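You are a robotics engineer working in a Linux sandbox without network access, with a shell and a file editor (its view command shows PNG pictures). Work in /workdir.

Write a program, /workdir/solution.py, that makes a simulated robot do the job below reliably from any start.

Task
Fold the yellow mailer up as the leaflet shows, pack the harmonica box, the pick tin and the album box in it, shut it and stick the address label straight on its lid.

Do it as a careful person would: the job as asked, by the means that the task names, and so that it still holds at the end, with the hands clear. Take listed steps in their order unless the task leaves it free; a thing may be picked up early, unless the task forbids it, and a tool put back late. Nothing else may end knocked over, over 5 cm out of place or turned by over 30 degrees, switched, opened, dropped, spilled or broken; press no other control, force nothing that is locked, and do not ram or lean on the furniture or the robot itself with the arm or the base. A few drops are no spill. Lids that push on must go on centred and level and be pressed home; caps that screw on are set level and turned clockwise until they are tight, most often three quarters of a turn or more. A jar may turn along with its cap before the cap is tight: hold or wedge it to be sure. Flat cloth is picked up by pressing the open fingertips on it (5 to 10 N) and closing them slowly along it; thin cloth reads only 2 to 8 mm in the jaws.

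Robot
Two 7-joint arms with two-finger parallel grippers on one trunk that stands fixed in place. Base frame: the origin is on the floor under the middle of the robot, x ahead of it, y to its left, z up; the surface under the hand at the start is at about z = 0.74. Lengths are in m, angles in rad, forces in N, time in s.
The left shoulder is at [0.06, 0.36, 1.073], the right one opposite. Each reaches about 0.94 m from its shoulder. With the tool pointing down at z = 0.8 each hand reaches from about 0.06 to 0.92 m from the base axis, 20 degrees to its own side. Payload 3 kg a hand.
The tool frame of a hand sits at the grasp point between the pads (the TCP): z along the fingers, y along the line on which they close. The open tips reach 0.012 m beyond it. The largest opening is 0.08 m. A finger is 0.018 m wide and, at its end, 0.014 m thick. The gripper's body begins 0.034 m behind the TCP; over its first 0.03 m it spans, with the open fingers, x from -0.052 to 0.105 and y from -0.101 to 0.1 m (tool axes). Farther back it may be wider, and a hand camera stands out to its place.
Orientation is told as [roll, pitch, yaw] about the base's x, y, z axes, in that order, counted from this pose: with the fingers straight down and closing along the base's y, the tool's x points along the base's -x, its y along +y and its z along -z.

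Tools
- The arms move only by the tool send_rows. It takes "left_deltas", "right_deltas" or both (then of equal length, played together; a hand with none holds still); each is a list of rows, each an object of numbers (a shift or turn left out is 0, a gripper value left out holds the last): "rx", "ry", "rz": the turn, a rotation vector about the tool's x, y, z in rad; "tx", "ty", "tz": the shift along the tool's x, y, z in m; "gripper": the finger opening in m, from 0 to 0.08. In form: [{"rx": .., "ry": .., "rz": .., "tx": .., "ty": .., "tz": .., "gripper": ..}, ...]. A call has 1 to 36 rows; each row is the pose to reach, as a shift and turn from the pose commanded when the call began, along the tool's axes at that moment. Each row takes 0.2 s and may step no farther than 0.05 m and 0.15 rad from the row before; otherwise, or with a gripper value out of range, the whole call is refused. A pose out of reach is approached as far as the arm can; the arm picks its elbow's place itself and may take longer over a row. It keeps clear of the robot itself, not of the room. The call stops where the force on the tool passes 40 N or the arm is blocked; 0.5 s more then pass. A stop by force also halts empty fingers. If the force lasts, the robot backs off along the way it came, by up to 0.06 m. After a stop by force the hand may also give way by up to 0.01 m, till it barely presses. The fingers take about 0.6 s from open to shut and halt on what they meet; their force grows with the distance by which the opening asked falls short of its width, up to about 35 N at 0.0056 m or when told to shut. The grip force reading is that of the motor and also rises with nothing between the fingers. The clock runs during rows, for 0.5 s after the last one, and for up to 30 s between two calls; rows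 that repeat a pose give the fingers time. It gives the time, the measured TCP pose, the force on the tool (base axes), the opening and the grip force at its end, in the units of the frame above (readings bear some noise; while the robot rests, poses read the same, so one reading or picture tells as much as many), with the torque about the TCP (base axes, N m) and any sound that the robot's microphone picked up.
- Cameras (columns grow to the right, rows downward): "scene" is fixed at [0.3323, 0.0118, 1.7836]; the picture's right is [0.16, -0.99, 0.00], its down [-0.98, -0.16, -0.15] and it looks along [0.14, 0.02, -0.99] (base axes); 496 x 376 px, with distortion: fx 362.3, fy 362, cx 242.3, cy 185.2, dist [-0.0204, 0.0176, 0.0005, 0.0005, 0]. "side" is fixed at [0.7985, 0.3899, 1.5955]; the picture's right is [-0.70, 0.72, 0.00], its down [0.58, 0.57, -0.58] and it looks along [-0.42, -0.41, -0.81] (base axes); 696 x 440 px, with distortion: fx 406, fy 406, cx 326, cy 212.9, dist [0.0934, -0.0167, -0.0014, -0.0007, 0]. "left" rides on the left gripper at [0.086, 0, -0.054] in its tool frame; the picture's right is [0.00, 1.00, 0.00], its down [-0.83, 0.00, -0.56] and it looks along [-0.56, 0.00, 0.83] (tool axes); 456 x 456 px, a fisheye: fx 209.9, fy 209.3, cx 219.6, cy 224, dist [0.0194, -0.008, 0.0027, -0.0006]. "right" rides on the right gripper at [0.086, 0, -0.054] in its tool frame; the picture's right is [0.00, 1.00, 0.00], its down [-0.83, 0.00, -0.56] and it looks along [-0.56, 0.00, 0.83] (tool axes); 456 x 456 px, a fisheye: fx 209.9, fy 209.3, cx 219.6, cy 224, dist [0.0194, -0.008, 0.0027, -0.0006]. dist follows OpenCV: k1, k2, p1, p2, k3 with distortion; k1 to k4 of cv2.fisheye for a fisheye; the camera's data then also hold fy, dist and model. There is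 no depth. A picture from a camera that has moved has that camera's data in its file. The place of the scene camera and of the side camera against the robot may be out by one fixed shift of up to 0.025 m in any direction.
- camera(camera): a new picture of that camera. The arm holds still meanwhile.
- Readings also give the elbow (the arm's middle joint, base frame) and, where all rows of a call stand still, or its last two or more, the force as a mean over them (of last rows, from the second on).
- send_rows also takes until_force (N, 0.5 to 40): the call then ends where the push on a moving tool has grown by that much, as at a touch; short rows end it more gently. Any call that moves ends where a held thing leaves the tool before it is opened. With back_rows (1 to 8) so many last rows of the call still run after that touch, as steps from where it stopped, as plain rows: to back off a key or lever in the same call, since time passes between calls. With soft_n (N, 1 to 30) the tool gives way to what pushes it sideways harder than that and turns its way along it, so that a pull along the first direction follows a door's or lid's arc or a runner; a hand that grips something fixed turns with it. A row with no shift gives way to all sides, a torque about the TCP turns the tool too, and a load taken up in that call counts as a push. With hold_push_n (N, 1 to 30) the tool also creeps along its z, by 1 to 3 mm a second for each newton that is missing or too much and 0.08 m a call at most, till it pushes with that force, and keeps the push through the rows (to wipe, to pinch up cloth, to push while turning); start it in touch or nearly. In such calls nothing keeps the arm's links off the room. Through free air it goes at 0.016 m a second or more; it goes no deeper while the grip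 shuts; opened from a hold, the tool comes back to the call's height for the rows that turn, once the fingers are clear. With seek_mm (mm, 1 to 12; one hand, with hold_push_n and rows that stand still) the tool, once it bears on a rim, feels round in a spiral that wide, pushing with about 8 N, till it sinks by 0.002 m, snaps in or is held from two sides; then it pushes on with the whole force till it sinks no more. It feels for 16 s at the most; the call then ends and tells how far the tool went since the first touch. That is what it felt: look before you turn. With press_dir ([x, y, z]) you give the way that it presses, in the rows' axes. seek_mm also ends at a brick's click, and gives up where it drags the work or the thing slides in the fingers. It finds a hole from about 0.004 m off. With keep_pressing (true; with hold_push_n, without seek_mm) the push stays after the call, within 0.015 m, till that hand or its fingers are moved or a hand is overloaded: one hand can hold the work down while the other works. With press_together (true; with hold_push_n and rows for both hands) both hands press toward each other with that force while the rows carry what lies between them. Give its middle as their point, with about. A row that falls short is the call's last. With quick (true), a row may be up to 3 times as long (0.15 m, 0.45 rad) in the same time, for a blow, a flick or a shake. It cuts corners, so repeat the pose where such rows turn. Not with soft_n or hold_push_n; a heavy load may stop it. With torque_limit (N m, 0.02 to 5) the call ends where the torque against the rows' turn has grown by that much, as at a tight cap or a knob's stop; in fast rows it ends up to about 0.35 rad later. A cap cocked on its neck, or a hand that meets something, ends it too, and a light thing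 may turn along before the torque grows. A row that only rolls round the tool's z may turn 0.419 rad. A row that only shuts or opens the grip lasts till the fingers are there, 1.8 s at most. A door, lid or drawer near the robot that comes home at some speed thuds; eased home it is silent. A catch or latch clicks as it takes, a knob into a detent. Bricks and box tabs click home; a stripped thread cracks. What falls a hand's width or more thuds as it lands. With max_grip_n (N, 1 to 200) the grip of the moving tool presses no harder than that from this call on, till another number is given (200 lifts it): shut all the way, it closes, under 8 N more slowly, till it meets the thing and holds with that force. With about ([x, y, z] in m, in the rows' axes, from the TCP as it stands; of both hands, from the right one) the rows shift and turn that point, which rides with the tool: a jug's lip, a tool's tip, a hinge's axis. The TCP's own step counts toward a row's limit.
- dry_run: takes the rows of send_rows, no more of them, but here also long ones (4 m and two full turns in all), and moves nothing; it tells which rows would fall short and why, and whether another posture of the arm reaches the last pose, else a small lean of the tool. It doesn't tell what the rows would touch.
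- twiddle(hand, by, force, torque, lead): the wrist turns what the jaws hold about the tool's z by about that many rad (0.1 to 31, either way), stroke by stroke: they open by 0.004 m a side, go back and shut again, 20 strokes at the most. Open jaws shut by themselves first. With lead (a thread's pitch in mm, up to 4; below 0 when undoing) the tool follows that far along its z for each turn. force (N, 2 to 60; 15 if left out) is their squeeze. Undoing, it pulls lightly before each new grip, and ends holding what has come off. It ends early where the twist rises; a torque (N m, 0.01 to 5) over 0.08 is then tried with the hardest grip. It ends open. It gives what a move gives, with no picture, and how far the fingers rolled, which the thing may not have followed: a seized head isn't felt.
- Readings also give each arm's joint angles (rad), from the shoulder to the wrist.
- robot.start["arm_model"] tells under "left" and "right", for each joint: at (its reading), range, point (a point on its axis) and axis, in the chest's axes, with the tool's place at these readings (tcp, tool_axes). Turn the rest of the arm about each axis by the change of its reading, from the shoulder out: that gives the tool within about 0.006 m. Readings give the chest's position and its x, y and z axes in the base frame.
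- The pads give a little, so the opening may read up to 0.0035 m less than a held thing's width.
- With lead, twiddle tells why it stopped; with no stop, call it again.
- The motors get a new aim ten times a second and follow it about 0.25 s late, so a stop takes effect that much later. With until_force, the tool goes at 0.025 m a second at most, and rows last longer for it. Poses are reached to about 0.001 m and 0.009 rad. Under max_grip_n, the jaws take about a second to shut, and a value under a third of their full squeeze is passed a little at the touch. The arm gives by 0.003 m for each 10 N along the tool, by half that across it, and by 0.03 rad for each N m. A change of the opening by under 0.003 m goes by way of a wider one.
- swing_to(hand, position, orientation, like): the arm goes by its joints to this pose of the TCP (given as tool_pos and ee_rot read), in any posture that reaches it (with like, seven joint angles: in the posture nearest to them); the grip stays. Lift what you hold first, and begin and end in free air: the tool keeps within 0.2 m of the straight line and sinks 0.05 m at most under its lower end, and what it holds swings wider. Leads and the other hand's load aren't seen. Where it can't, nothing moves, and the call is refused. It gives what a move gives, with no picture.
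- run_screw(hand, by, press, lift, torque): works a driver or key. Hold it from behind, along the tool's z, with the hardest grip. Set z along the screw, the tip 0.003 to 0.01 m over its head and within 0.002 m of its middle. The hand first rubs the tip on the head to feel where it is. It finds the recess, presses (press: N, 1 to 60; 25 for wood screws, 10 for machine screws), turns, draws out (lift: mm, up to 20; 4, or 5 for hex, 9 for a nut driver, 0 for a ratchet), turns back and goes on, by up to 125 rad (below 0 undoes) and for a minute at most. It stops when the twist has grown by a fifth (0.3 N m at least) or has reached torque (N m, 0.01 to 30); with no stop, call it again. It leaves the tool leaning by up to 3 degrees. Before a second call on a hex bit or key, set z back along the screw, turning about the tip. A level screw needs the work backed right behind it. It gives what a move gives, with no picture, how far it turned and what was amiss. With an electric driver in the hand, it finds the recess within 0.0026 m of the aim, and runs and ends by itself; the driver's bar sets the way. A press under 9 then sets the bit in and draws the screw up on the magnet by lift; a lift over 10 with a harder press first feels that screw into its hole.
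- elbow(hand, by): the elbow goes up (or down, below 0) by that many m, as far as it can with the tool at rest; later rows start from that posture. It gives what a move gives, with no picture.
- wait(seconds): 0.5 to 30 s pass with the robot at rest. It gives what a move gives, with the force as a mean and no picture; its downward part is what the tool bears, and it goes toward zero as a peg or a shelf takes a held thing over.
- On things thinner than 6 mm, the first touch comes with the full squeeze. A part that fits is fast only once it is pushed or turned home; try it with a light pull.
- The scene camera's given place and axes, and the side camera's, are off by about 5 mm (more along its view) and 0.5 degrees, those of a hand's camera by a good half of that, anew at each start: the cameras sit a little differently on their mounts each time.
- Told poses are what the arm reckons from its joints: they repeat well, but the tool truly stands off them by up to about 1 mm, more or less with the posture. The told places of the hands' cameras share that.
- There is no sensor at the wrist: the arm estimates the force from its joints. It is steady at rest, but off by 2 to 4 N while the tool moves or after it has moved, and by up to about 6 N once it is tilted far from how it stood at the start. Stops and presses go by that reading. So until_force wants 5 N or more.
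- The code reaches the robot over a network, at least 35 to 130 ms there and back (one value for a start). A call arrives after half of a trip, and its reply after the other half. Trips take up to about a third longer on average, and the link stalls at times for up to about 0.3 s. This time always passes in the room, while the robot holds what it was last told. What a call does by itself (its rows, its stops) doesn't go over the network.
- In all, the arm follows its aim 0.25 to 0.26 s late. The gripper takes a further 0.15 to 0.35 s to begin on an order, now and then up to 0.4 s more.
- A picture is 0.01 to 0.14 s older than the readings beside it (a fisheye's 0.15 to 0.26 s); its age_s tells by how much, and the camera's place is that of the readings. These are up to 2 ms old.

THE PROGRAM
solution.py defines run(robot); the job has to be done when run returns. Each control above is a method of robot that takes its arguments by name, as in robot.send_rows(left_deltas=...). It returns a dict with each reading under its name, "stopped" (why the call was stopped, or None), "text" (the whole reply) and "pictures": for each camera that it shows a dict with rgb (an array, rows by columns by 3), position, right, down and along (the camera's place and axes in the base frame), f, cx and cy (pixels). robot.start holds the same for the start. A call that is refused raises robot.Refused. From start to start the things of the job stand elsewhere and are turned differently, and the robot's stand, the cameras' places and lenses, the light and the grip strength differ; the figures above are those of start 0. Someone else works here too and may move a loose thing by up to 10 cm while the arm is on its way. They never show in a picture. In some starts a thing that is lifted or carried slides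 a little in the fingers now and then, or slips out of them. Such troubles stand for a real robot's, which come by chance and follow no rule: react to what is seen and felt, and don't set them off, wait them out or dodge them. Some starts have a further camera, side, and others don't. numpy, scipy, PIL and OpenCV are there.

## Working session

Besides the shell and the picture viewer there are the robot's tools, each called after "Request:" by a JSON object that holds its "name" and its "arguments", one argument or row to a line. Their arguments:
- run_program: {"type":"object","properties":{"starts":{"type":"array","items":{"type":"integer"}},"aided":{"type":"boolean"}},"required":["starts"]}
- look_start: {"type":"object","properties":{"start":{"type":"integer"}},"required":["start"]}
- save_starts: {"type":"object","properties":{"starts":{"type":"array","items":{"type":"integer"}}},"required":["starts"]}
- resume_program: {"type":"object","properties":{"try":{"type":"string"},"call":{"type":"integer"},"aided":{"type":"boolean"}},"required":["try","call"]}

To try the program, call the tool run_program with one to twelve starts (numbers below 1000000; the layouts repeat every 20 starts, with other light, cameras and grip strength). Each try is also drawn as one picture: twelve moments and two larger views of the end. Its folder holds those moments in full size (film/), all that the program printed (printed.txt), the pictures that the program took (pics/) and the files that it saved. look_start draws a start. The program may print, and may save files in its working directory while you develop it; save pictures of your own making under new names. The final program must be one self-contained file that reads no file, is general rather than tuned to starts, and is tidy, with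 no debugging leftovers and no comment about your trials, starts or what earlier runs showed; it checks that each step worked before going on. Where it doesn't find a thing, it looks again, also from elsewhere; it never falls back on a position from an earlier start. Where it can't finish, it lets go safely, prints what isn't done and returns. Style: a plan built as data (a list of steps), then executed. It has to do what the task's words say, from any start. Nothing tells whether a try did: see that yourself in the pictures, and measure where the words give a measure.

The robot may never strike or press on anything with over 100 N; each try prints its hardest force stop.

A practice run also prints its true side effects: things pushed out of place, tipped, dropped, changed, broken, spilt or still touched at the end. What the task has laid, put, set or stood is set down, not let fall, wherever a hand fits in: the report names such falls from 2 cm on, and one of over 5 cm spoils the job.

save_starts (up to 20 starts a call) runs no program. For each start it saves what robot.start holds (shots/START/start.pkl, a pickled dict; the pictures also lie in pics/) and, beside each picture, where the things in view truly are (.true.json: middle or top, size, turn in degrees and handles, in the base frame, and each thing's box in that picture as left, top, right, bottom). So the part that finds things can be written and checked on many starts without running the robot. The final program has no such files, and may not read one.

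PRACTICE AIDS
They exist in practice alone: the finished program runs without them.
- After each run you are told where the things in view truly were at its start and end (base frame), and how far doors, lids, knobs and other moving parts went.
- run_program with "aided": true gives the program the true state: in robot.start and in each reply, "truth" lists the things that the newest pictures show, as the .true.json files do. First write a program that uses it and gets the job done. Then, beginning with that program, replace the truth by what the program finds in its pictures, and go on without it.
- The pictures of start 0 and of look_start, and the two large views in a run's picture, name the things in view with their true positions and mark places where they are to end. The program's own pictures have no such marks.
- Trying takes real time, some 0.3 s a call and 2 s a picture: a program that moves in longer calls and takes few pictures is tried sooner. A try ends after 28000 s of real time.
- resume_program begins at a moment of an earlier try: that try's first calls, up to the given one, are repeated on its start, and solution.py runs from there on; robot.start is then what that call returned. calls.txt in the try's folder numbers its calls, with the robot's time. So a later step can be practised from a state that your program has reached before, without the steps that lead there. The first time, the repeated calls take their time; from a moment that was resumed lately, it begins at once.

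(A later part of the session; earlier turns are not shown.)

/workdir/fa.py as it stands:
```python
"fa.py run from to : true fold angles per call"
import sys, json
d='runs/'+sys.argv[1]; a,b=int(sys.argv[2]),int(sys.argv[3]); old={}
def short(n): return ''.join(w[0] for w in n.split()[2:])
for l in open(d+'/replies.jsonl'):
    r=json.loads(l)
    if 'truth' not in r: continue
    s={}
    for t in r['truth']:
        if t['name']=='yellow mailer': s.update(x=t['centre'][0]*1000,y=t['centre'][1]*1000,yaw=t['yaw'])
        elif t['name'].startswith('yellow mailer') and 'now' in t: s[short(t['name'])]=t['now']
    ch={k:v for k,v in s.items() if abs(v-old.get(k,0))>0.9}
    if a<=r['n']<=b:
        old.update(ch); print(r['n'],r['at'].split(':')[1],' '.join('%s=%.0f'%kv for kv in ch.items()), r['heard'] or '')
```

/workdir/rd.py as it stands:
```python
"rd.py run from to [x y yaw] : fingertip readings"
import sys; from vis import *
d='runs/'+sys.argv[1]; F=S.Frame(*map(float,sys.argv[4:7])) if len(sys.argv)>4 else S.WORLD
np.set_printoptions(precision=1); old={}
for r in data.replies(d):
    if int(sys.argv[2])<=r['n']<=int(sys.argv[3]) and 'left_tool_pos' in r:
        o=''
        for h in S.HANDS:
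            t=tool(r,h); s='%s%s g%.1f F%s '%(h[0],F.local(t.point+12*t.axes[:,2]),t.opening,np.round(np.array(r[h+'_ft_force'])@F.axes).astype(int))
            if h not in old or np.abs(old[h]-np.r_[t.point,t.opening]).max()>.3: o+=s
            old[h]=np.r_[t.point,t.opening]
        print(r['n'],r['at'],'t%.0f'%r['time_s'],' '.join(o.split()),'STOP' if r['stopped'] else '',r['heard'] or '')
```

```bash
cd /workdir && cat sim.py; cat go.sh
```

```text
"own rough model of blank + two hands; same API as the robot (aided)."
import numpy as np, mujoco, cv2, sys
from scipy.spatial.transform import Rotation as Rot
from scipy.spatial import ConvexHull
sys.path.insert(0,'/workdir'); import arm
R0=np.diag([-1.,1,-1]); HANDS=('left','right')
def rect(x0,x1,y0,y1): return [(x0,y0),(x1,y0),(x1,y1),(x0,y1)]
P={'base':(None,(0,0),None,rect(-79,79,-56.5,56.5),0),
 'fw':('base',(0,-56.5),(-1,0),rect(-85,85,-127.5,-56.5),170),'bw':('base',(0,56.5),(1,0),rect(-85,85,56.5,127.5),170),
 'l':('bw',(0,127.5),(1,0),rect(-77,77,127.5,237),154),
 'tf':('l',(0,237),(1,0),rect(-70,70,237,301),144)}
FULL={'fw':'front wall','bw':'back wall','l':'lid','tf':'tuck flap'}
for c,n,s in (('r','right',1),('l','left',-1)):
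    m=lambda L,t=1:[(s*x,t*y) for x,y in L]
    ear=[(85,59.5),(137,59.5),(137,110),(112,124),(85,126)]
    P[c+'fe']=('fw',(s*85,-90),(0,-s),m(ear,-1),66); P[c+'be']=('bw',(s*85,90),(0,-s),m(ear),66)
    P[c+'ow']=('base',(s*88,0),(0,-s),m(rect(89.5,159.3,-57,57)),113)
    P[c+'wt']=(c+'ow',(s*159.3,0),(0,-s),m(rect(159.3,166.2,-54,54)),108)
    P[c+'iw']=(c+'wt',(s*166.2,0),(0,-s),m(rect(166.2,235.5,-52,52)),106)
    P[c+'lw']=('l',(s*77,180),(0,-s),m([(77,131),(100,137),(120,150),(133,165),(138,177),(138,209),(77,230)]),99)
    for k,v in dict(fe='front ear',be='back ear',ow='outer wall',wt='wall top',iw='inner wall',lw='lid wing').items(): FULL[c+k]=n+' '+v
EXTRA={'base':[rect(s*79,s*84.9,*y) for s in (1,-1) for y in ((-56.5,-41),(-18,18),(41,56.5))]}
for c,s in (('r',1),('l',-1)): EXTRA[c+'iw']=[rect(s*235.5,s*238.5,t*21,t*39) for t in (1,-1)]
def box(x0,x1,y0,y1,z0,z1): return [(x,y,z) for x in (x0,x1) for y in (y0,y1) for z in (z0,z1)]
HG={'body':box(-21,21,-101,101,-105,-34),'flange':box(-32,32,-32,32,-112,-90),'block':box(-52,-21,-17,17,-85,-45),'cam':box(80,116,-16,16,-88,-51),'stalk':box(25,85,-8,8,-95,-74),
    'wrist':[(45*np.cos(a),45*np.sin(a),z) for a in np.arange(0,6.28,.785) for z in (-112,-250)]}
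def finger(s): return {'pad':box(-8.5,8.5,0,s*6,-6,11),'tip':[(x*a,s*y,z) for x in (-1,1) for a,y,z in ((8.4,1,11),(7.5,1,12),(7.5,12.5,12),(9,14,10),(9,14,-7),(8.4,1,-7))],
    'shank':[(x*a,s*y,z) for x in (-1,1) for a,y,z in ((9,1,-7),(9,14,-7),(10,26,-22),(10.5,26,-34),(10.5,2,-34))]}
def f3(v): return ' '.join('%.5f'%(x/1000) for x in np.ravel(v))
class Sim:
    class Refused(Exception): pass
    def __init__(s,x=450,y=0,yaw=0,ang={},rest={},k=0.0065,keep=.56,mu=0.55,mup=.5,rho=165,hands=None,err=(0,0,0),lock=(),load=0):
        s.V={}; s.keep=keep; s.err=err; s.k=k
        def geom(n,V,att):
            s.V[n]=V=np.array(V,float); lo,hi=V.min(0),V.max(0)
            if ((V==lo)|(V==hi)).all(): return '<geom name="%s" type="box" pos="%s" size="%s" %s/>'%(n,f3((lo+hi)/2),f3((hi-lo)/2),att)
            return '<geom name="%s" type="mesh" mesh="%s" %s/>'%(n,n,att)
        def body(n):
            par,piv,ax,poly,L=P[n]
            j='<freejoint/>' if par is None else '<joint name="%s" pos="%s" axis="%d %d 0" stiffness="%f" damping="%f" armature="2e-5" solreffriction="0.004 1" solimpfriction=".9999 .9999 .001" range="-170 175"/>'%(n,f3([*piv,0]),*ax,k*L,k*L*.03)
            return '<body name="%s">%s%s%s</body>'%(n,j,''.join(geom(n+'#'*i,[(a,b,z) for a,b in pl for z in (-1.5,1.5)],'density="%f" friction="%f"'%(rho,mup)) for i,pl in enumerate([poly]+(EXTRA.get(n,[]) if n=='base' or n[0] not in lock else []))),''.join(body(c) for c in P if P[c][0]==n))
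        H=''
        for h in 'LR':
            att='contype="2" conaffinity="1" mass="0.01" priority="2" friction="%f"'
            H+='<body name="%s" gravcomp="1"><inertial pos="0 0 0" mass="3" diaginertia=".03 .03 .03"/>'%h+''.join('<joint name="%s%d" type="slide" axis="%s" stiffness="3000" damping="300"/>'%(h,i,a) for i,a in enumerate(('1 0 0','0 1 0','0 0 1')))+'<joint type="ball" stiffness="33" damping="3.3"/>'
            H+=''.join(geom(h+n,V,att%.5) for n,V in HG.items())
            for t,sg in (('+',1),('-',-1)):
                H+='<body gravcomp="1"><joint name="%s%s" type="slide" axis="0 %d 0" armature="1" damping="250" range="0 .04"/>'%(h,t,sg)+''.join(geom(h+n+t,V,att%(1. if n=='pad' else mu)) for n,V in finger(sg).items())+'</body>'
            H+='</body>'
        B=body('base')
        xml='<mujoco><option timestep="0.002" integrator="implicitfast" cone="elliptic" impratio="10"/><default><geom solref="0.008 1" solimp=".98 .998 .0005"/></default><asset>%s</asset><worldbody><geom name="table" type="plane" size="2 2 1" pos="0 0 .74" friction=".4" priority="1"/>%s%s</worldbody><equality>%s</equality><actuator>%s</actuator></mujoco>'%(
            ''.join('<mesh name="%s" vertex="%s"/>'%(n,f3(V)) for n,V in s.V.items()),B,H,''.join('<joint joint1="%s+" joint2="%s-" solref=".005 1" solimp=".99 .999 .001"/>'%(h,h) for h in 'LR'),
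            ''.join('<position joint="%s%s" kp="12500" forcerange="-35 35"/>'%(h,t) for h in 'LR' for t in '+-'))
        s.m=m=mujoco.MjModel.from_xml_string(xml); s.d=d=mujoco.MjData(m)
        m.body_mass[1]+=load/1000
        s.names=[n for n in P if n!='base']; s.adr=np.array([m.joint(n).qposadr[0] for n in s.names]); s.locked=set(lock)
        d.qpos[:3]=x/1000,y/1000,.7415; d.qpos[3:7]=np.cos(np.radians(yaw)/2),0,0,np.sin(np.radians(yaw)/2)
        for n,a in zip(s.names,s.adr): d.qpos[a]=np.radians(ang.get(n,0)); m.qpos_spring[a]=np.radians(ang.get(n,0))*.9
        s.jid=np.array([m.joint(n).id for n in s.names]); s.dof=m.jnt_dofadr[s.jid]; s.L=np.array([P[n][4] for n in s.names]); s.top=np.maximum(.21,np.abs(d.qpos[s.adr])/.58)
        s.ha={h:m.joint(h[0].upper()+'0').qposadr[0] for h in HANDS}; s.g={h:.08 for h in HANDS}
        s.cmd={'left':(np.array([480,300,1050.]),R0),'right':(np.array([480,-300,1050.]),R0)}
        s.q={h:arm.walk(h,np.array([0.082,-0.208,0.08,2.29,0.019,1.058,0.152]),*s.cmd[h])[0] for h in HANDS}
        for h in HANDS:
            s.aim(h,*s.cmd[h]); a=s.ha[h]; d.qpos[a:a+7]=m.qpos_spring[a:a+7]; d.qpos[a+7:a+9]=.04
        s.gn=[m.geom(i).name.rstrip('#') for i in range(m.ngeom)]; s.touch={}; s.n=0; s.film=[]; s.warn=[]; s.hull={}; s.kin=True; s.every=None
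        s.step(50); s.start=s.reply()
    def aim(s,h,p,R):
        a=s.ha[h]; s.m.qpos_spring[a:a+3]=p/1000; s.m.qpos_spring[a+3:a+7]=np.roll(Rot.from_matrix(R).as_quat(),1)
        i=2*HANDS.index(h); s.d.ctrl[i:i+2]=s.g[h]/2 if s.g[h]>0 else -.003
    def step(s,n):
        m,d=s.m,s.d; f=np.zeros(6)
        for _ in range(n//10):
            mujoco.mj_step(m,d,10)
            q=d.qpos[s.adr]; r=m.qpos_spring[s.adr]; e=q-r
            s.top=np.maximum(s.top,np.abs(q)); k=s.k*s.L*(.21/s.top)**.9
            ex=np.sign(q)*np.maximum(s.keep*np.abs(q)-.092,0)-r
            m.qpos_spring[s.adr]=r+(np.where(ex*q>0,ex,0)-np.sign(r)*np.maximum(np.abs(r)-1.5*np.maximum(q*np.sign(r),0)-.09,0))*.02/1.5
            m.jnt_stiffness[s.jid]=k; m.dof_frictionloss[s.dof]=k*.058*s.top*(s.top>.22); m.dof_damping[s.dof]=k*.03
            for c in 'lr':
                I=[s.names.index(c+t) for t in ('ow','wt','iw')]; a=np.degrees(q[I])
                if c not in s.locked and abs(a[0]-90)<6 and abs(a.sum()-270)<3 and abs(a[1]-90)<8:
                    s.locked.add(c); s.touch['CLICK'+c]=1
                if c in s.locked: m.qpos_spring[s.adr[I]]=np.pi/2; m.jnt_stiffness[s.jid[I]]=8; m.dof_damping[s.dof[I]]=.1
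        T={}
        for i,(a,b) in enumerate(d.contact.geom[:d.ncon]):
            a,b=sorted((s.gn[a],s.gn[b]))
            if b=='table' and a[0] not in 'LR' or a=='table': continue
            mujoco.mj_contactForce(m,d,i,f); a=a[0]+'f' if a[1:4] in ('tip','pad') else a[0]+'sh' if a[1:4]=='sha' else a; T[a+':'+b]=T.get(a+':'+b,0)+f[0]
        for k,v in T.items(): s.touch[k]=max(s.touch.get(k,0),v)
    def F(s,h): a=s.ha[h]; return 3000*(s.d.qpos[a:a+3]-s.m.qpos_spring[a:a+3])
    def angles(s): return {n:round(float(np.degrees(s.d.qpos[a])),1) for n,a in zip(s.names,s.adr)}
    def reply(s,stopped=None):
        d=s.d; r=dict(time_s=d.time,stopped=stopped,text=stopped or 'time_s',pictures={c:None for c in ('left','right','scene','side')})
        for h in HANDS:
            a=s.ha[h]; R=Rot.from_quat(np.roll(d.qpos[a+3:a+7],-1)).as_matrix()
            r.update({h+'_tool_pos':list(d.qpos[a:a+3]),h+'_ee_rot':list(Rot.from_matrix(R@R0).as_euler('xyz')),h+'_ft_force':list(s.F(h)),h+'_gripper_width':round(float(d.qpos[a+7:a+9].sum()),4),h+'_joint angles':list(s.q[h]),h+'_grip_force':abs(float(d.actuator_force[2*HANDS.index(h)]))})
        R=Rot.from_quat(np.roll(d.qpos[3:7],-1)).as_matrix()
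        r['truth']=[dict(name='yellow mailer',centre=[round(float(v),4) for v in d.qpos[:3]+np.r_[s.err[:2],0]/1000],yaw=round(float(np.degrees(np.arctan2(R[1,0],R[0,0])))+s.err[2],1),tilt=round(float(np.degrees(np.arccos(min(1,R[2,2]))))))]+[dict(name='yellow mailer '+FULL[n],now=v) for n,v in s.angles().items()]
        r['touch']={k:round(float(v),1) for k,v in s.touch.items() if v>(5 if k[1:3]=='f:' else .15 if k[0] in 'LRC' else 999 if len(s.locked)==2 and not {'l','tf','llw','rlw'}&set(k.split(':')) else 6 if len(s.locked)<2 else 3) and not (k[1:] in ('f:fw','f:tf') and v>50)}; s.touch={}
        return r
    def send_rows(s,left_deltas=None,right_deltas=None,**k):
        s.n+=1; D={h:r for h,r in (('left',left_deltas),('right',right_deltas)) if r}; c0=dict(s.cmd); G=(999,); E=0; stop=None
        for h in D:
            if 'max_grip_n' in k: i=2*HANDS.index(h); s.m.actuator_forcerange[i:i+2,0]=-min(35,k['max_grip_n'])
        for i in range(len(list(D.values())[0])):
            old=dict(s.cmd)
            for h,r in D.items():
                r=r[i]; p,R=c0[h]; s.cmd[h]=(p+R@[r.get(a,0)*1000 for a in ('tx','ty','tz')],R@Rot.from_rotvec([r.get(a,0) for a in ('rx','ry','rz')]).as_matrix()); s.g[h]=r.get('gripper',s.g[h])
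                if s.kin: s.q[h],e=arm.ik(h,s.q[h],*s.cmd[h]); E=max(E,e)
            if s.kin: G=min(G,arm.gap(s.q['left'],s.q['right'])+(i,))
            rv={h:Rot.from_matrix(old[h][1].T@s.cmd[h][1]).as_rotvec() for h in D}
            for t in (.25,.5,.75,1):
                for h in D: s.aim(h,old[h][0]+(s.cmd[h][0]-old[h][0])*t,old[h][1]@Rot.from_rotvec(rv[h]*t).as_matrix())
                s.step(30 if t in (.25,.75) else 20)
            if s.every and i%s.every==0: s.shot('%d.%d'%(s.n,i))
            for h in HANDS:
                a=s.m.joint(h[0].upper()+'0').dofadr[0]
                if np.linalg.norm(s.d.qfrc_constraint[a:a+3])>40: stop='FORCE STOP %s row %d'%(h,i)
            if stop:
                for h in HANDS: a=s.ha[h]; s.cmd[h]=(s.d.qpos[a:a+3]*1000,s.cmd[h][1]); s.aim(h,*s.cmd[h])
                break
        for _ in range(5): s.step(50)
        r=s.reply(stop)
        if G[0]<15 or E>1: r['touch']['KIN']=(G,round(float(E),1))
        return r
    def swing_to(s,hand,position,orientation,like):
        s.n+=1; q1=arm.ik(hand,like,np.array(position)*1000,Rot.from_euler('xyz',orientation).as_matrix()@R0,it=100)[0]; q0=s.q[hand]
        for t in np.linspace(0,1,60): s.cmd[hand]=arm.fk(hand,q0+(q1-q0)*t); s.aim(hand,*s.cmd[hand]); s.step(20)
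        s.q[hand]=q1; s.step(200); return s.reply()
    def camera(s,camera): s.n+=1; s.shot(str(s.n)); return s.reply()
    def wait(s,seconds):
        s.n+=1
        for _ in range(int(seconds*5)): s.step(100)
        return s.reply()
    def shot(s,tag): s.film.append((tag,s.d.xpos.copy(),s.d.xmat.copy()))
    def draw(s,fr,az,el,sc=1.0,W=400,Hh=330,c=(0,20,90)):
        "view in the box frame of the first picture; az=-90 looks from the front"
        tag,xp,xm=fr; Rb=s.film[0][2][1].reshape(3,3); Rb=Rot.from_euler('z',np.arctan2(Rb[1,0],Rb[0,0])).as_matrix(); o=s.film[0][1][1]*1000
        a,e=np.radians([az,el]); w=np.array([np.cos(a)*np.cos(e),np.sin(a)*np.cos(e),np.sin(e)]); u=np.array([-np.sin(a),np.cos(a),0]); M=np.array([u,-np.cross(w,u),w])
        im=np.full((Hh,W,3),235,np.uint8); Z=np.full((Hh,W),-1e9); ID=np.zeros((Hh,W),int); YY,XX=np.mgrid[:Hh,:W]
        for gi,(n,V) in enumerate(s.V.items()):
            b=s.m.geom(n).bodyid[0]; X=((V@xm[b].reshape(3,3).T+xp[b]*1000-o)@Rb-c)@M.T*sc+[W/2,Hh/2,0]
            if n not in s.hull: s.hull[n]=ConvexHull(V).simplices
            col=np.array((230,150,120) if n[0]=='L' else (130,130,240) if n[0]=='R' else (60,200,240))
            for t in s.hull[n]:
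                T=X[t]; N=np.cross(T[1]-T[0],T[2]-T[0]); N/=np.linalg.norm(N)+1e-9
                if N@(T[0]-X.mean(0))<0: N=-N
                if N[2]<.02: continue
                k=np.zeros((Hh,W),np.uint8); cv2.fillConvexPoly(k,np.round(T[:,:2]).astype(np.int32),1); yy,xx=np.nonzero(k)
                z=np.clip(T[0,2]-(N[0]*(xx-T[0,0])+N[1]*(yy-T[0,1]))/N[2],T[:,2].min(),T[:,2].max()); g=z>Z[yy,xx]; yy,xx=yy[g],xx[g]
                Z[yy,xx]=z[g]; ID[yy,xx]=gi+1; im[yy,xx]=col*(.6+.4*max(0,N@[.4,-.5,.77]))
        im[1:,1:][(ID[1:,1:]!=ID[:-1,1:])|(ID[1:,1:]!=ID[1:,:-1])]=40
        if el==0: im[int(Hh/2+(c[2]+1.5)*sc):]//=2
        cv2.putText(im,tag,(3,12),0,.45,(0,0,0)); im[:,-1]=0; return im
    def sheet(s,views,cols=4,sel=None,**k):
        ims=[s.draw(f,*v,**k) for f in (s.film if sel is None else [s.film[i] for i in sel]) for v in views]
        while len(ims)%cols: ims.append(ims[0]*0)
        cv2.imwrite('/workdir/v/m.png',np.vstack([np.hstack(ims[i:i+cols]) for i in range(0,len(ims),cols)]))
#!/bin/bash
# go.sh FILE 'Sim args' 'after code' : x0+FILE -> solution.py, run on own model
cat /workdir/src/x0.py /workdir/src/s1.py /workdir/src/$1 > /workdir/solution.py; mkdir -p /tmp/w; cd /tmp/w; rm -f replies.jsonl
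[ -z "$2" ] && exit
python3 -c "
import sys; sys.path.insert(0,'/workdir')
from sim import *; import solution as S
s=Sim($2); S.${4:-run(s)}
$3"; cat log.txt
```

```bash
cd /workdir && python3 fa.py 032_start102 251 275; echo; python3 fa.py 032_start114 258 282; echo;  python3 rd.py 032_start102 256 268 469 -200 -90 | cut -c1-150; python3 rd.py 032_start114 263 280 484 -32 -90 | cut -c1-150; grep -A3 'right side' runs/032_start114/log.txt | head -8 | cut -c1-200
```

```text
251 1111 x=477 y=-188 yaw=-90 rwt=1 rfe=93 rbe=83 lwt=87 
252 1113 x=472 y=-197 riw=7 rwt=8 row=50 rbe=85 
253 1114 x=471 y=-199 riw=5 rwt=6 tf=1 row=88 rbe=89 l=-2 fw=90 
254 1116 l=-4 
255 1117 y=-198 yaw=-91 rwt=34 riw=13 row=90 rbe=90 l=-5 
256 1119 rwt=40 
257 1119 x=473 rwt=63 riw=10 l=-7 
258 1119 y=-200 yaw=-90 rwt=90 riw=31 row=89 rbe=89 bw=84 
259 1119 y=-202 riw=61 rfe=91 l=-4 
260 1119 x=474 rfe=90 riw=90 rwt=80 
261 1120 x=475 y=-201 riw=105 row=90 rwt=76 l=-7 
262 1121 y=-200 riw=103 tf=-0 l=-2 
263 1122 x=470 y=-201 bw=87 
264 1123 x=469 tf=1 
265 1124 rwt=77 
266 1126 riw=100 rwt=80 click, click
267 1126  
268 1126 riw=95 rwt=86 
269 1126 riw=91 rwt=89 
270 1127 rwt=88 
271 1128 riw=90 rwt=90 
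272 1130  
273 1131 x=468 
274 1132 x=472 tf=-0 
275 1133 l=-0 lbe=90 

258 1111 x=490 y=-21 yaw=-90 rwt=1 rfe=93 rbe=84 lwt=87 
259 1113 x=488 y=-32 riw=6 rwt=7 row=52 l=-1 rbe=85 
260 1114 riw=5 rwt=5 row=89 rbe=89 fw=91 
261 1116 y=-33 l=-4 
262 1117 x=487 y=-32 yaw=-91 rwt=35 riw=12 row=90 rbe=90 
263 1119 rwt=41 
264 1119 x=488 rwt=63 riw=11 l=-7 
265 1119 y=-33 yaw=-90 rwt=90 riw=28 row=88 bw=84 
266 1119 riw=58 rfe=92 rbe=89 
267 1119 y=-34 riw=78 rfe=90 row=89 rwt=88 
268 1120 x=489 riw=86 rwt=82 
269 1121 y=-33 riw=71 row=88 rwt=78 l=-5 
270 1122 rwt=76 tf=-1 bw=88 
271 1123 y=-34 rfe=91 riw=96 row=90 rwt=75 
272 1124  
273 1481  
274 1482 tf=0 l=2 
275 1481 y=-39 riw=81 rfe=89 row=88 rwt=73 
276 1482 x=487 y=-53 yaw=-89 riw=79 rwt=70 
277 775 x=426 y=-201 yaw=-88 l=-0 lbe=90 liw=92 low=90 lfe=90 
278 790 x=428 y=-203 yaw=-89 
279 790 riw=56 rwt=50 rbe=85 
280 791  
281 769  
282 769  

256 roll_side:1119 t606 l[-49.3 103.4 215.4] g2.7 F[-2 -1 2] r[89. -9.6 80. ] g74.3 F[ 2 -1 4]  
257 roll_side:1119 t609 r[75. -9.6 71.8] g44.5 F[3 0 4]  
258 roll_side:1119 t611 l[-48.8 103.2 215. ] g2.7 F[ 1 -2 1] r[73.5 -9.6 55.2] g36.4 F[0 1 5]  
259 roll_side:1119 t614 l[-48.7 103.6 215. ] g2.7 F[ 0 -1 2] r[ 76.5 -10. 40.3] g30.8 F[-2 2 1]  
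260 roll_side:1119 t616 r[83.7 -9.7 40.2] g16.2 F[-1 2 3]  
261 roll_side:1120 t620 l[-49. 103.5 215.2] g2.7 F[0 0 3] r[ 85.8 -10.1 38.2] g9.4 F[0 0 5]  
262 roll_side:1121 t622 l[-49.2 103.7 215.6] g2.7 F[-1 0 4] r[75.4 -9.6 36.9] g33.7 F[1 0 1]  
263 roll_side:1122 t624 l[-49. 59. 219.6] g2.7 F[-2 -1 2]  
264 roll_side:1123 t626 l[-49.1 59.5 219.5] g2.7 F[-1 -2 1] r[84.7 -9.8 33.2] g11.7 F[-1 1 0]  
265 roll_side:1124 t629 r[85.4 -9.9 33. ] g9.5 F[0 1 0]  
266 roll_side:1126 t632 r[85.1 -9.3 29.6] g9.5 F[ 1 -1 8]  click, click
267 roll_side:1126 t634   
268 roll_side:1126 t636 r[85.5 -8.7 28.5] g9.5 F[ 1 -4 24]  
263 roll_side:1119 t650 l[-49.2 101.9 215.8] g2.8 F[-3 -1 1] r[ 88.7 -11.9 79.8] g74.2 F[ 1 -2 -1]  
264 roll_side:1119 t652 r[ 75.2 -12.2 71.6] g44.8 F[ 4 0 -2]  
265 roll_side:1119 t655 r[ 74.2 -11.9 55.8] g36.4 F[ 2 -2 0]  
266 roll_side:1119 t657 l[-48.8 101.9 215.5] g2.8 F[ 0 -1 1] r[ 77.1 -12. 40.6] g30.0 F[ 0 0 -1]  
267 roll_side:1119 t659 r[ 83.7 -11.6 40.1] g17.9 F[-2 0 -3]  
268 roll_side:1120 t663 l[-48.3 101.8 215.7] g2.8 F[2 0 1] r[ 84.3 -11.1 39.8] g16.1 F[-3 -1 3]  
269 roll_side:1121 t665 l[-49.5 102.3 216.1] g2.8 F[-1 0 2] r[ 75.2 -12.3 37.2] g34.3 F[ 0 -1 -2]  
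270 roll_side:1122 t668 l[-49.5 55.9 219.9] g2.8 F[1 1 0] r[ 75. -12.3 36.8] g33.6 F[ 2 -1 -3]  
271 roll_side:1123 t671 r[ 83.8 -11.4 36.4] g14.9 F[-1 -2 3]  
272 roll_side:1124 t674   
273 let_go:1481 t676 l[-49.4 55.8 219.7] g16.8 F[ 1 -1 0]  
274 let_go:1482 t677 l[-58.1 54.6 268.3] g16.7 F[ 0 -1 0]  
275 let_go:1481 t680 l[-57.8 54.6 268.8] g16.7 F[ 1 -1 0] r[ 84. -11.3 36.6] g29.2 F[ 1 -2 -4]  
276 let_go:1482 t682 r[ 85.4 -12.3 82.8] g29.3 F[ 1 1 -3]  
277 rise:775 t684 l[-57.7 55.2 320.2] g16.7 F[ 0 -2 -1] r[ 85.8 -12. 320.4] g28.8 F[ 1 -1 -4]  
278 watch:790 t686 l[-179.2 -20.3 319.9] g16.7 F[ 1 -1 -1]  
279 watch:790 t689 r[181. -20.3 320.5] g28.8 F[-2 -1 -4]  
280 watch:791 t690 l[-179. -20.2 319.9] g0.0 F[0 0 0] r[181. -20.3 320.1] g0.0 F[ 0 -1 -3]  
== 251 roll the right side wall t=615
  !! 272 roll the right side wall: the side wall does not close
  look 282 x=428 y=-203 ro=88 rt=50 ri=56 rfe=89 | sup 0.78 front+5 ro-40 rt+21 ri-13
== 282 bring the mailer to where its sides can  t=690
  look 297 x=479 y=-32 | sup 0.75 ro+12
== 297 roll the right side wall t=727
    310 roll_side:1119 F 3 7 stopped in row 10 (right hand): the force on the tool passed its limit at 44 N (the readings are from after th  
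  !! 310 roll the right side wall: stopped in row 10 (right hand): the force on the tool passed its limit at 44 N (the readings are from after the stop); the commanded pose is now the measured one
```

```bash
cd /workdir
cat vis.py | head -40; cat kc.py; cat ed.py
```

```text
"offline access to the program parts + recorded pictures"
import glob,sys,types,numpy as np,cv2,json,os
sys.path.insert(0,'/workdir'); import data
S=types.ModuleType('S'); src=''.join(open(f).read() for f in sorted(glob.glob('/workdir/p/[0-9]_*.py'))); open('/tmp/w/S.py','w').write(src); exec(compile(src,'/tmp/w/S.py','exec'),S.__dict__)
np.set_printoptions(precision=2,suppress=True,linewidth=200)
def tool(r,h): return S.Pose(np.array(r[h+'_tool_pos'])*1000-S.TABLE,S.Rotation.from_euler('xyz',r[h+'_ee_rot']).as_matrix()@S.down(180),r[h+'_gripper_width']*1000)
def views(d,mounts=None):
    F=data.files(d); V=[]; last=None; k=0
    for r in data.replies(d):
        if 'left_tool_pos' in r: last=r
        elif 'taken' in r and last:
            f=F[k]; k+=1; h=f[:-4].split('_')[-1]
            if h in S.HANDS:
                v=S.View(h,data.load(f),tool(last,h),mounts[h] if mounts else np.zeros(6)); v.file=f; v.truth={t['name']:t for t in r.get('truth',[])}; V.append(v)
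    return V
def true(t): return dict(x=t['centre'][0]*1000,y=t['centre'][1]*1000,yaw=t['yaw'])
def diff(a,b,p=360): return np.array([a['x']-b['x'],a['y']-b['y'],S.wrap(a['yaw']-b['yaw'],p)])
def draw(v,shape=None,state=None,sc=2,gain=1.4):
    im=cv2.resize(np.clip(v.lens['rgb'][:,:,::-1]*gain*(0.5+0.5*v.valid[...,None]),0,255).astype(np.uint8),None,fx=sc,fy=sc,interpolation=cv2.INTER_CUBIC)
    if shape:
        m=S.match_edges(v,shape,state,2.5); rim=np.vstack(shape.rims(state)); e=S.misses(m,rim)
        for p,ok in zip(v.project(rim[m.index]+m.offset),(abs(e)<1.5)&(m.strength>.5)): cv2.circle(im,tuple(np.round(((p+.5)*sc-.5)*16).astype(int)),20,(255,255,0) if ok else (255,0,255),-1,shift=4)
    return im[::-1,::-1].copy()
def sheet(ims,cols,tags=None):
    ims=list(ims)
    for i,t in enumerate(tags or []): cv2.putText(ims[i],str(t),(3,14),0,.5,(0,255,255))
    while len(ims)%cols: ims.append(ims[0]*0)
    cv2.imwrite('/workdir/v/m.png',np.vstack([np.hstack(ims[i:i+cols]) for i in range(0,len(ims),cols)]))
def looks(d):
    "recorded looks of a run with their views"
    R={r['n']:r for r in data.replies(d)}; F=data.files(d); k=0; last=None; P={}
    for n,r in R.items():
        if 'left_tool_pos' in r: last=r
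        for h in r['shown']: P[n]=(h,F[k],last); k+=1
    L=[json.loads(l) for l in open(d+'/looks.jsonl')]
    for l in L: l['views']=(lambda l=l:[S.View(P[n][0],data.load(P[n][1]),tool(P[n][2],P[n][0]),np.array(l['mounts'][P[n][0]])) for n in P if l['n0']<n<=l['n'] and P[n][0] in S.HANDS])
    return {l['n']:l for l in L}
def crop(v,p,half=70,sc=4,shape=None,state=None):
    im=draw(v,shape,state,sc)[::-1,::-1]; c=(v.project(np.array(p,float))*sc).astype(int); im=cv2.copyMakeBorder(im,*[half*sc]*4,0)
    return im[c[1]:c[1]+2*half*sc,c[0]:c[0]+2*half*sc][::-1,::-1].copy()
"kc.py [layouts]: kinematic check of the whole plan (fake robot, ideal folds)"
import sys,pickle,traceback; from vis import *; import arm,barm
from scipy.spatial.transform import Rotation as Rot
H=S.HANDS; seen=pickle.load(open('/tmp/w/seen.pkl','rb')); cal=pickle.load(open('/tmp/w/cal.pkl','rb'))
class Fake:
    class Refused(Exception): pass
    def __init__(s): s.cmd={h:arm.fk(h,barm.Q0) for h in H}; s.g={h:.08 for h in H}; s.rows=[]; s.t=0; s.n=0
    def reply(s):
        d=dict(stopped=None,text='',time_s=s.t); s.t+=.65; s.n+=1
        for h in H: d.update({h+'_tool_pos':list(s.cmd[h][0]/1000),h+'_ee_rot':list(Rot.from_matrix(s.cmd[h][1]@barm.R0).as_euler('xyz')),h+'_gripper_width':s.g[h]})
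        return d
    def at(s):
        f=sys._getframe(2)
        while f.f_code.co_name in ('play','move','travel','grip','pinch_card','swing','stand','stand_aside'): f=f.f_back
        return '%s:%d'%(f.f_code.co_name,f.f_lineno)+('<'+s.step if f.f_code.co_name in('rise','watch') else '')
    def send_rows(s,left_deltas=None,right_deltas=None,**k):
        D={h:r for h,r in (('left',left_deltas),('right',right_deltas)) if r}; c0=dict(s.cmd); at=s.at()
        for i in range(len(list(D.values())[0])):
            s.t+=.2
            for h,r in D.items():
                r=r[i]; p,R=c0[h]; s.cmd[h]=(p+R@[r[a]*1000 for a in ('tx','ty','tz')],R@Rot.from_rotvec([r[a] for a in ('rx','ry','rz')]).as_matrix()); s.g[h]=r['gripper']; assert 0<=s.g[h]<=.08
            if not s.rows or any(np.abs(s.cmd[h][0]-s.rows[-1][1][h][0]).max()>10 or np.abs(s.cmd[h][1]-s.rows[-1][1][h][1]).max()>.04 for h in H): s.rows.append((at,dict(s.cmd),None))
        return s.reply()
    def swing_to(s,hand,position,orientation,like):
        s.cmd[hand]=(np.array(position)*1000,Rot.from_euler('xyz',orientation).as_matrix()@barm.R0); s.rows.append((s.at(),dict(s.cmd),(hand,arm.ik(hand,like,*s.cmd[hand],it=60)[0]))); s.t+=1; return s.reply()
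    def wait(s,seconds): s.t+=seconds-.5; return s.reply()
def record(L,stations=None,plan=None,state={}):
    tb,it,lb,ob=seen[L]; r=Fake(); r.step=''; job=S.Job(r); job.mailer={**cal[L][1],**state}; job.items=dict(it); job.table,job.label,job.obstacles=tb,lb,ob
    job.stations=stations or {k:S.place_station(v,tb,ob) for k,v in S.STATIONS.items()}
    def look(hoped):
        p=job.carried_to or job.box; job.watch(*p.world((0,30,0))[:2]); job.mailer={**job.mailer,**hoped,'x':p.x,'y':p.y,'yaw':p.yaw}; job.carried_to=None
    job.look=look; job.view=lambda h:None; job.has_left=lambda n:False
    S.need=lambda c,t:(not c and 'room' in t) and print(L,t); S.find_item=lambda v,name,*a,**k:job.items[name]; S.find_label=lambda v:lb; S.label_near=lambda v,f,*a,**k:dict(x=f.x,y=f.y,yaw=f.yaw,z=0)
    look({})
    for st in plan or S.PLAN[1:]:
        for n in st.needs:
            if not n.check(job): r.step=n.name[:9]; n.act(job); look({})
        r.step=st.name[-14:]; st.act(job); look({k:f.usual for k,f in st.folds.items()})
    r.job=job; return r
def scan(recs,tags,G=12):
    n=len(recs); q={h:np.tile(barm.Q0,(n,1)) for h in H}; bad={}; worst={}
    Fd=[S.Frame.of(r.job.label) for r in recs]; Fo=np.array([f.origin+S.TABLE for f in Fd]); Fa=np.array([f.axes for f in Fd])
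    def note(kind,val,lim,row,extra=None):
        for i in np.flatnonzero((val<lim)&live):
            k=(row[i][0],kind+('' if extra is None else str(extra[i]))); d=bad.setdefault(k,{}); d[tags[i]]=min(d.get(tags[i],1e9),val[i])
            if val[i]<=min(d.values()): worst[k]=' '.join('%s%s'%(row[i][1][h][0].astype(int),q[h][i]) for h in H)
    for i in range(max(len(r.rows) for r in recs)):
        row=[r.rows[min(i,len(r.rows)-1)] for r in recs]; live=np.array([i<len(r.rows) for r in recs])
        for j,r in enumerate(row):
            if r[2]: q[r[2][0]][j]=r[2][1]
        for h in H:
            P,R=np.array([r[1][h][0] for r in row]),np.array([r[1][h][1] for r in row]); q0=q[h]; q[h],e=barm.ik(h,q0,P,R,4)
            m=np.minimum(q[h]-arm.LO,arm.HI-q[h])
            for j in np.flatnonzero((m.min(1)<0)|(e>1)): q[h][j],e[j]=arm.ik(h,q0[j],P[j],R[j])
            note(h[0]+' short j',-e,-1,row,m.argmin(1)+1); note(h[0]+' q4',q[h][:,3]*100,62,row); note(h[0]+' lim j',np.minimum(q[h]-arm.LO,arm.HI-q[h]).min(1)*100,6,row,m.argmin(1)+1); note(h[0]+' jump',-np.abs(q[h]-q0).max(1)*100,-145,row)
            X=np.einsum('nkj,nji->nki',barm.spheres(h,q[h])-Fo[:,None],Fa)
            d=np.minimum(np.linalg.norm(np.maximum(np.abs(X-(0,39,0))-(60,59,75),0),axis=2),np.linalg.norm(np.maximum(np.abs(X-(0,-30,75))-(31,15,0),0),axis=2))-barm.S[:,4]
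            note(h[0]+' feeder',np.where(['peel' in r[0] for r in row],99,d.min(1)),10,row)
        g,l=barm.gap(q['left'],q['right']); note('gap',g,G,row,l)
    for (at,kind),d in bad.items():
      if not ('lim' in kind and (kind[-1] in '47' or 'rise' in at or 'watch' in at)): print('%-34s %-12s'%(at,kind),' '.join('%s:%d'%kv for kv in sorted(d.items(),key=lambda kv:kv[1])[:9]),'(%d)'%len(d) if len(d)>9 else '',worst[at,kind] if os.environ.get('Q') else '')
if __name__=='__main__':
    Ls=list(map(int,sys.argv[1:])) or list(range(20)); recs=[record(L) for L in Ls]; print('sim s',int(recs[0].t),'calls',recs[0].n); scan(recs,Ls)
import re
def sub(f,a,b):
    f='/workdir/p/'+[x for x in __import__('os').listdir('/workdir/p') if x.startswith(str(f))][0] if isinstance(f,int) else f
    s=open(f).read(); assert s.count(a)==1,(f,s.count(a),a); open(f,'w').write(s.replace(a,b))
def fn(f,name,text):
    "replace a whole def (top level or method)"
    f='/workdir/p/'+[x for x in __import__('os').listdir('/workdir/p') if x.startswith(str(f))][0]
    s=open(f).read(); m=re.search(r'^( *)def %s\(.*\n(?:(?:\1 .*)?\n)*'%name,s,re.M); old=m[0].rstrip('\n')
    new=text.strip('\n'); s=s.replace(old,new) if new else s.replace(m[0],''); open(f,'w').write(s)
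```

```bash
cd /workdir && for s in 104 109; do echo "#### $s"; cut -c1-170 runs/032_start$s/log.txt | head -40; done; sed -n '/roll the right/,$p' runs/032_start100/log.txt | cut -c1-150 | head -20
```

```text
#### 104
== 1 find the things t=1
  look 25 x=411 y=-15 yaw=-78 | sup 0.97 
  stations {'walls': (432, -84, 180), 'sides': (480, -160, -90), 'lid': (460, -88, 180)} label [588, 274, -105]
== 25 make room t=43
  !! 45 make room: the album box is not in the jaws
  look 53  | sup 0.97 
== 53 make room t=91
    94 stand_alone:783 F 2 1 stopped (right hand): the arm was blocked; the commanded pose is now the measured one  
  !! 94 make room: stopped (right hand): the arm was blocked; the commanded pose is now the measured one
  look 99  | sup 0.97 
== 99 make room t=189
  look 117  | sup 0.97 
== 117 bring the mailer to where its walls can  t=221
  look 129 x=431 y=-84 yaw=-179 | sup 0.97 
== 129 raise the front wall t=254
  look 145 front=74 | sup 0.97 
== 145 crease the back wall t=294
    146 break_back_crease:949 F 1 1 stopped in row 10 (right hand): the arm was blocked; the commanded pose is now the measured one  
  !! 146 crease the back wall: stopped in row 10 (right hand): the arm was blocked; the commanded pose is now the measured one
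  look 151  | sup 0.98 
== 151 crease the back wall t=302
    152 break_back_crease:949 F 2 1 stopped in row 10 (right hand): the arm was blocked; the commanded pose is now the measured one  
  !! 152 crease the back wall: stopped in row 10 (right hand): the arm was blocked; the commanded pose is now the measured one
  look 157  | sup 0.98 
== 157 crease the back wall t=312
    158 break_back_crease:949 F 1 2 stopped in row 10 (right hand): the arm was blocked; the commanded pose is now the measured one  
  !! 158 crease the back wall: stopped in row 10 (right hand): the arm was blocked; the commanded pose is now the measured one
  look 163  | sup 0.98 
== 163 crease the back wall t=321
    164 break_back_crease:949 F 2 2 stopped in row 11 (right hand): the arm was blocked; the commanded pose is now the measured one  
  !! 164 crease the back wall: stopped in row 11 (right hand): the arm was blocked; the commanded pose is now the measured one
  look 169  | sup 0.97 
  !! 169 Could not crease the back wall: 4 tries to crease the back wall failed
  !! 169 Not done: crease the back wall; raise the back wall; square the front wall; fold in the left ears; fold in the right ears; roll the left side wall; roll the righ
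end 169 cpu 20
#### 109
== 1 find the things t=1
    20 stand_aside:778 F 0 1 stopped (right hand): the arm was blocked (hand on something outside); the commanded pose is now the measured   
  !! 20 find the things: stopped (right hand): the arm was blocked (hand on something outside); the commanded pose is now the measured one
== 20 find the things t=35
    26 stand_aside:778 F 2 0 stopped (right hand): the arm was blocked; the commanded pose is now the measured one  
  !! 26 find the things: stopped (right hand): the arm was blocked; the commanded pose is now the measured one
== 26 find the things t=44
    43 stand_aside:778 F 2 0 stopped (right hand): the force on the tool passed its limit at 40 N (the readings are from after the stop); t  
  !! 43 find the things: stopped (right hand): the force on the tool passed its limit at 40 N (the readings are from after the stop); the commanded pose is now the measur
== 43 find the things t=74
    61 stand_aside:778 F 1 0 stopped (right hand): the arm was blocked; the commanded pose is now the measured one  
  !! 61 find the things: stopped (right hand): the arm was blocked; the commanded pose is now the measured one
  !! 61 Could not find the things: 4 tries to find the things failed
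  !! 61 Not done: find the things; raise the front wall; crease the back wall; raise the back wall; square the front wall; fold in the left ears; fold in the right ears; 
end 61 cpu 4
== 265 roll the right side wall t=653
    270 roll_side:1108 F 1 1 stopped in row 7 (right hand): the arm was blocked; the commanded pose is now the measured one  
  !! 270 roll the right side wall: stopped in row 7 (right hand): the arm was blocked; the commanded pose is now the measured one
    275 watch:790 F 1 0 stopped (right hand): the arm was blocked; the commanded pose is now the measured one  
  look 275 x=500 | LOST
== 275 roll the right side wall t=677
    280 roll_side:1108 F 0 1 stopped in row 4 (right hand): the arm was blocked; the commanded pose is now the measured one  
  !! 280 roll the right side wall: stopped in row 4 (right hand): the arm was blocked; the commanded pose is now the measured one
    285 watch:790 F 1 1 stopped (right hand): the arm was blocked; the commanded pose is now the measured one  
  look 285 x=503 | LOST
== 285 roll the right side wall t=696
    290 roll_side:1108 F 1 1 stopped in row 3 (right hand): the arm was blocked; the commanded pose is now the measured one  
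  !! 290 roll the right side wall: stopped in row 3 (right hand): the arm was blocked; the commanded pose is now the measured one
    295 watch:790 F 2 1 stopped (right hand): the arm was blocked; the commanded pose is now the measured one  
  look 295  | LOST
== 295 bring the mailer to where its sides can  t=714
    296 stand_aside:778 F 1 1 stopped (right hand): the arm was blocked; the commanded pose is now the measured one  
  !! 296 bring the mailer to where its sides can be worked on: stopped (right hand): the arm was blocked; the commanded pose is now the measured one
  look 301  | sup 0.91 
== 301 bring the mailer to where its sides can  t=719
```

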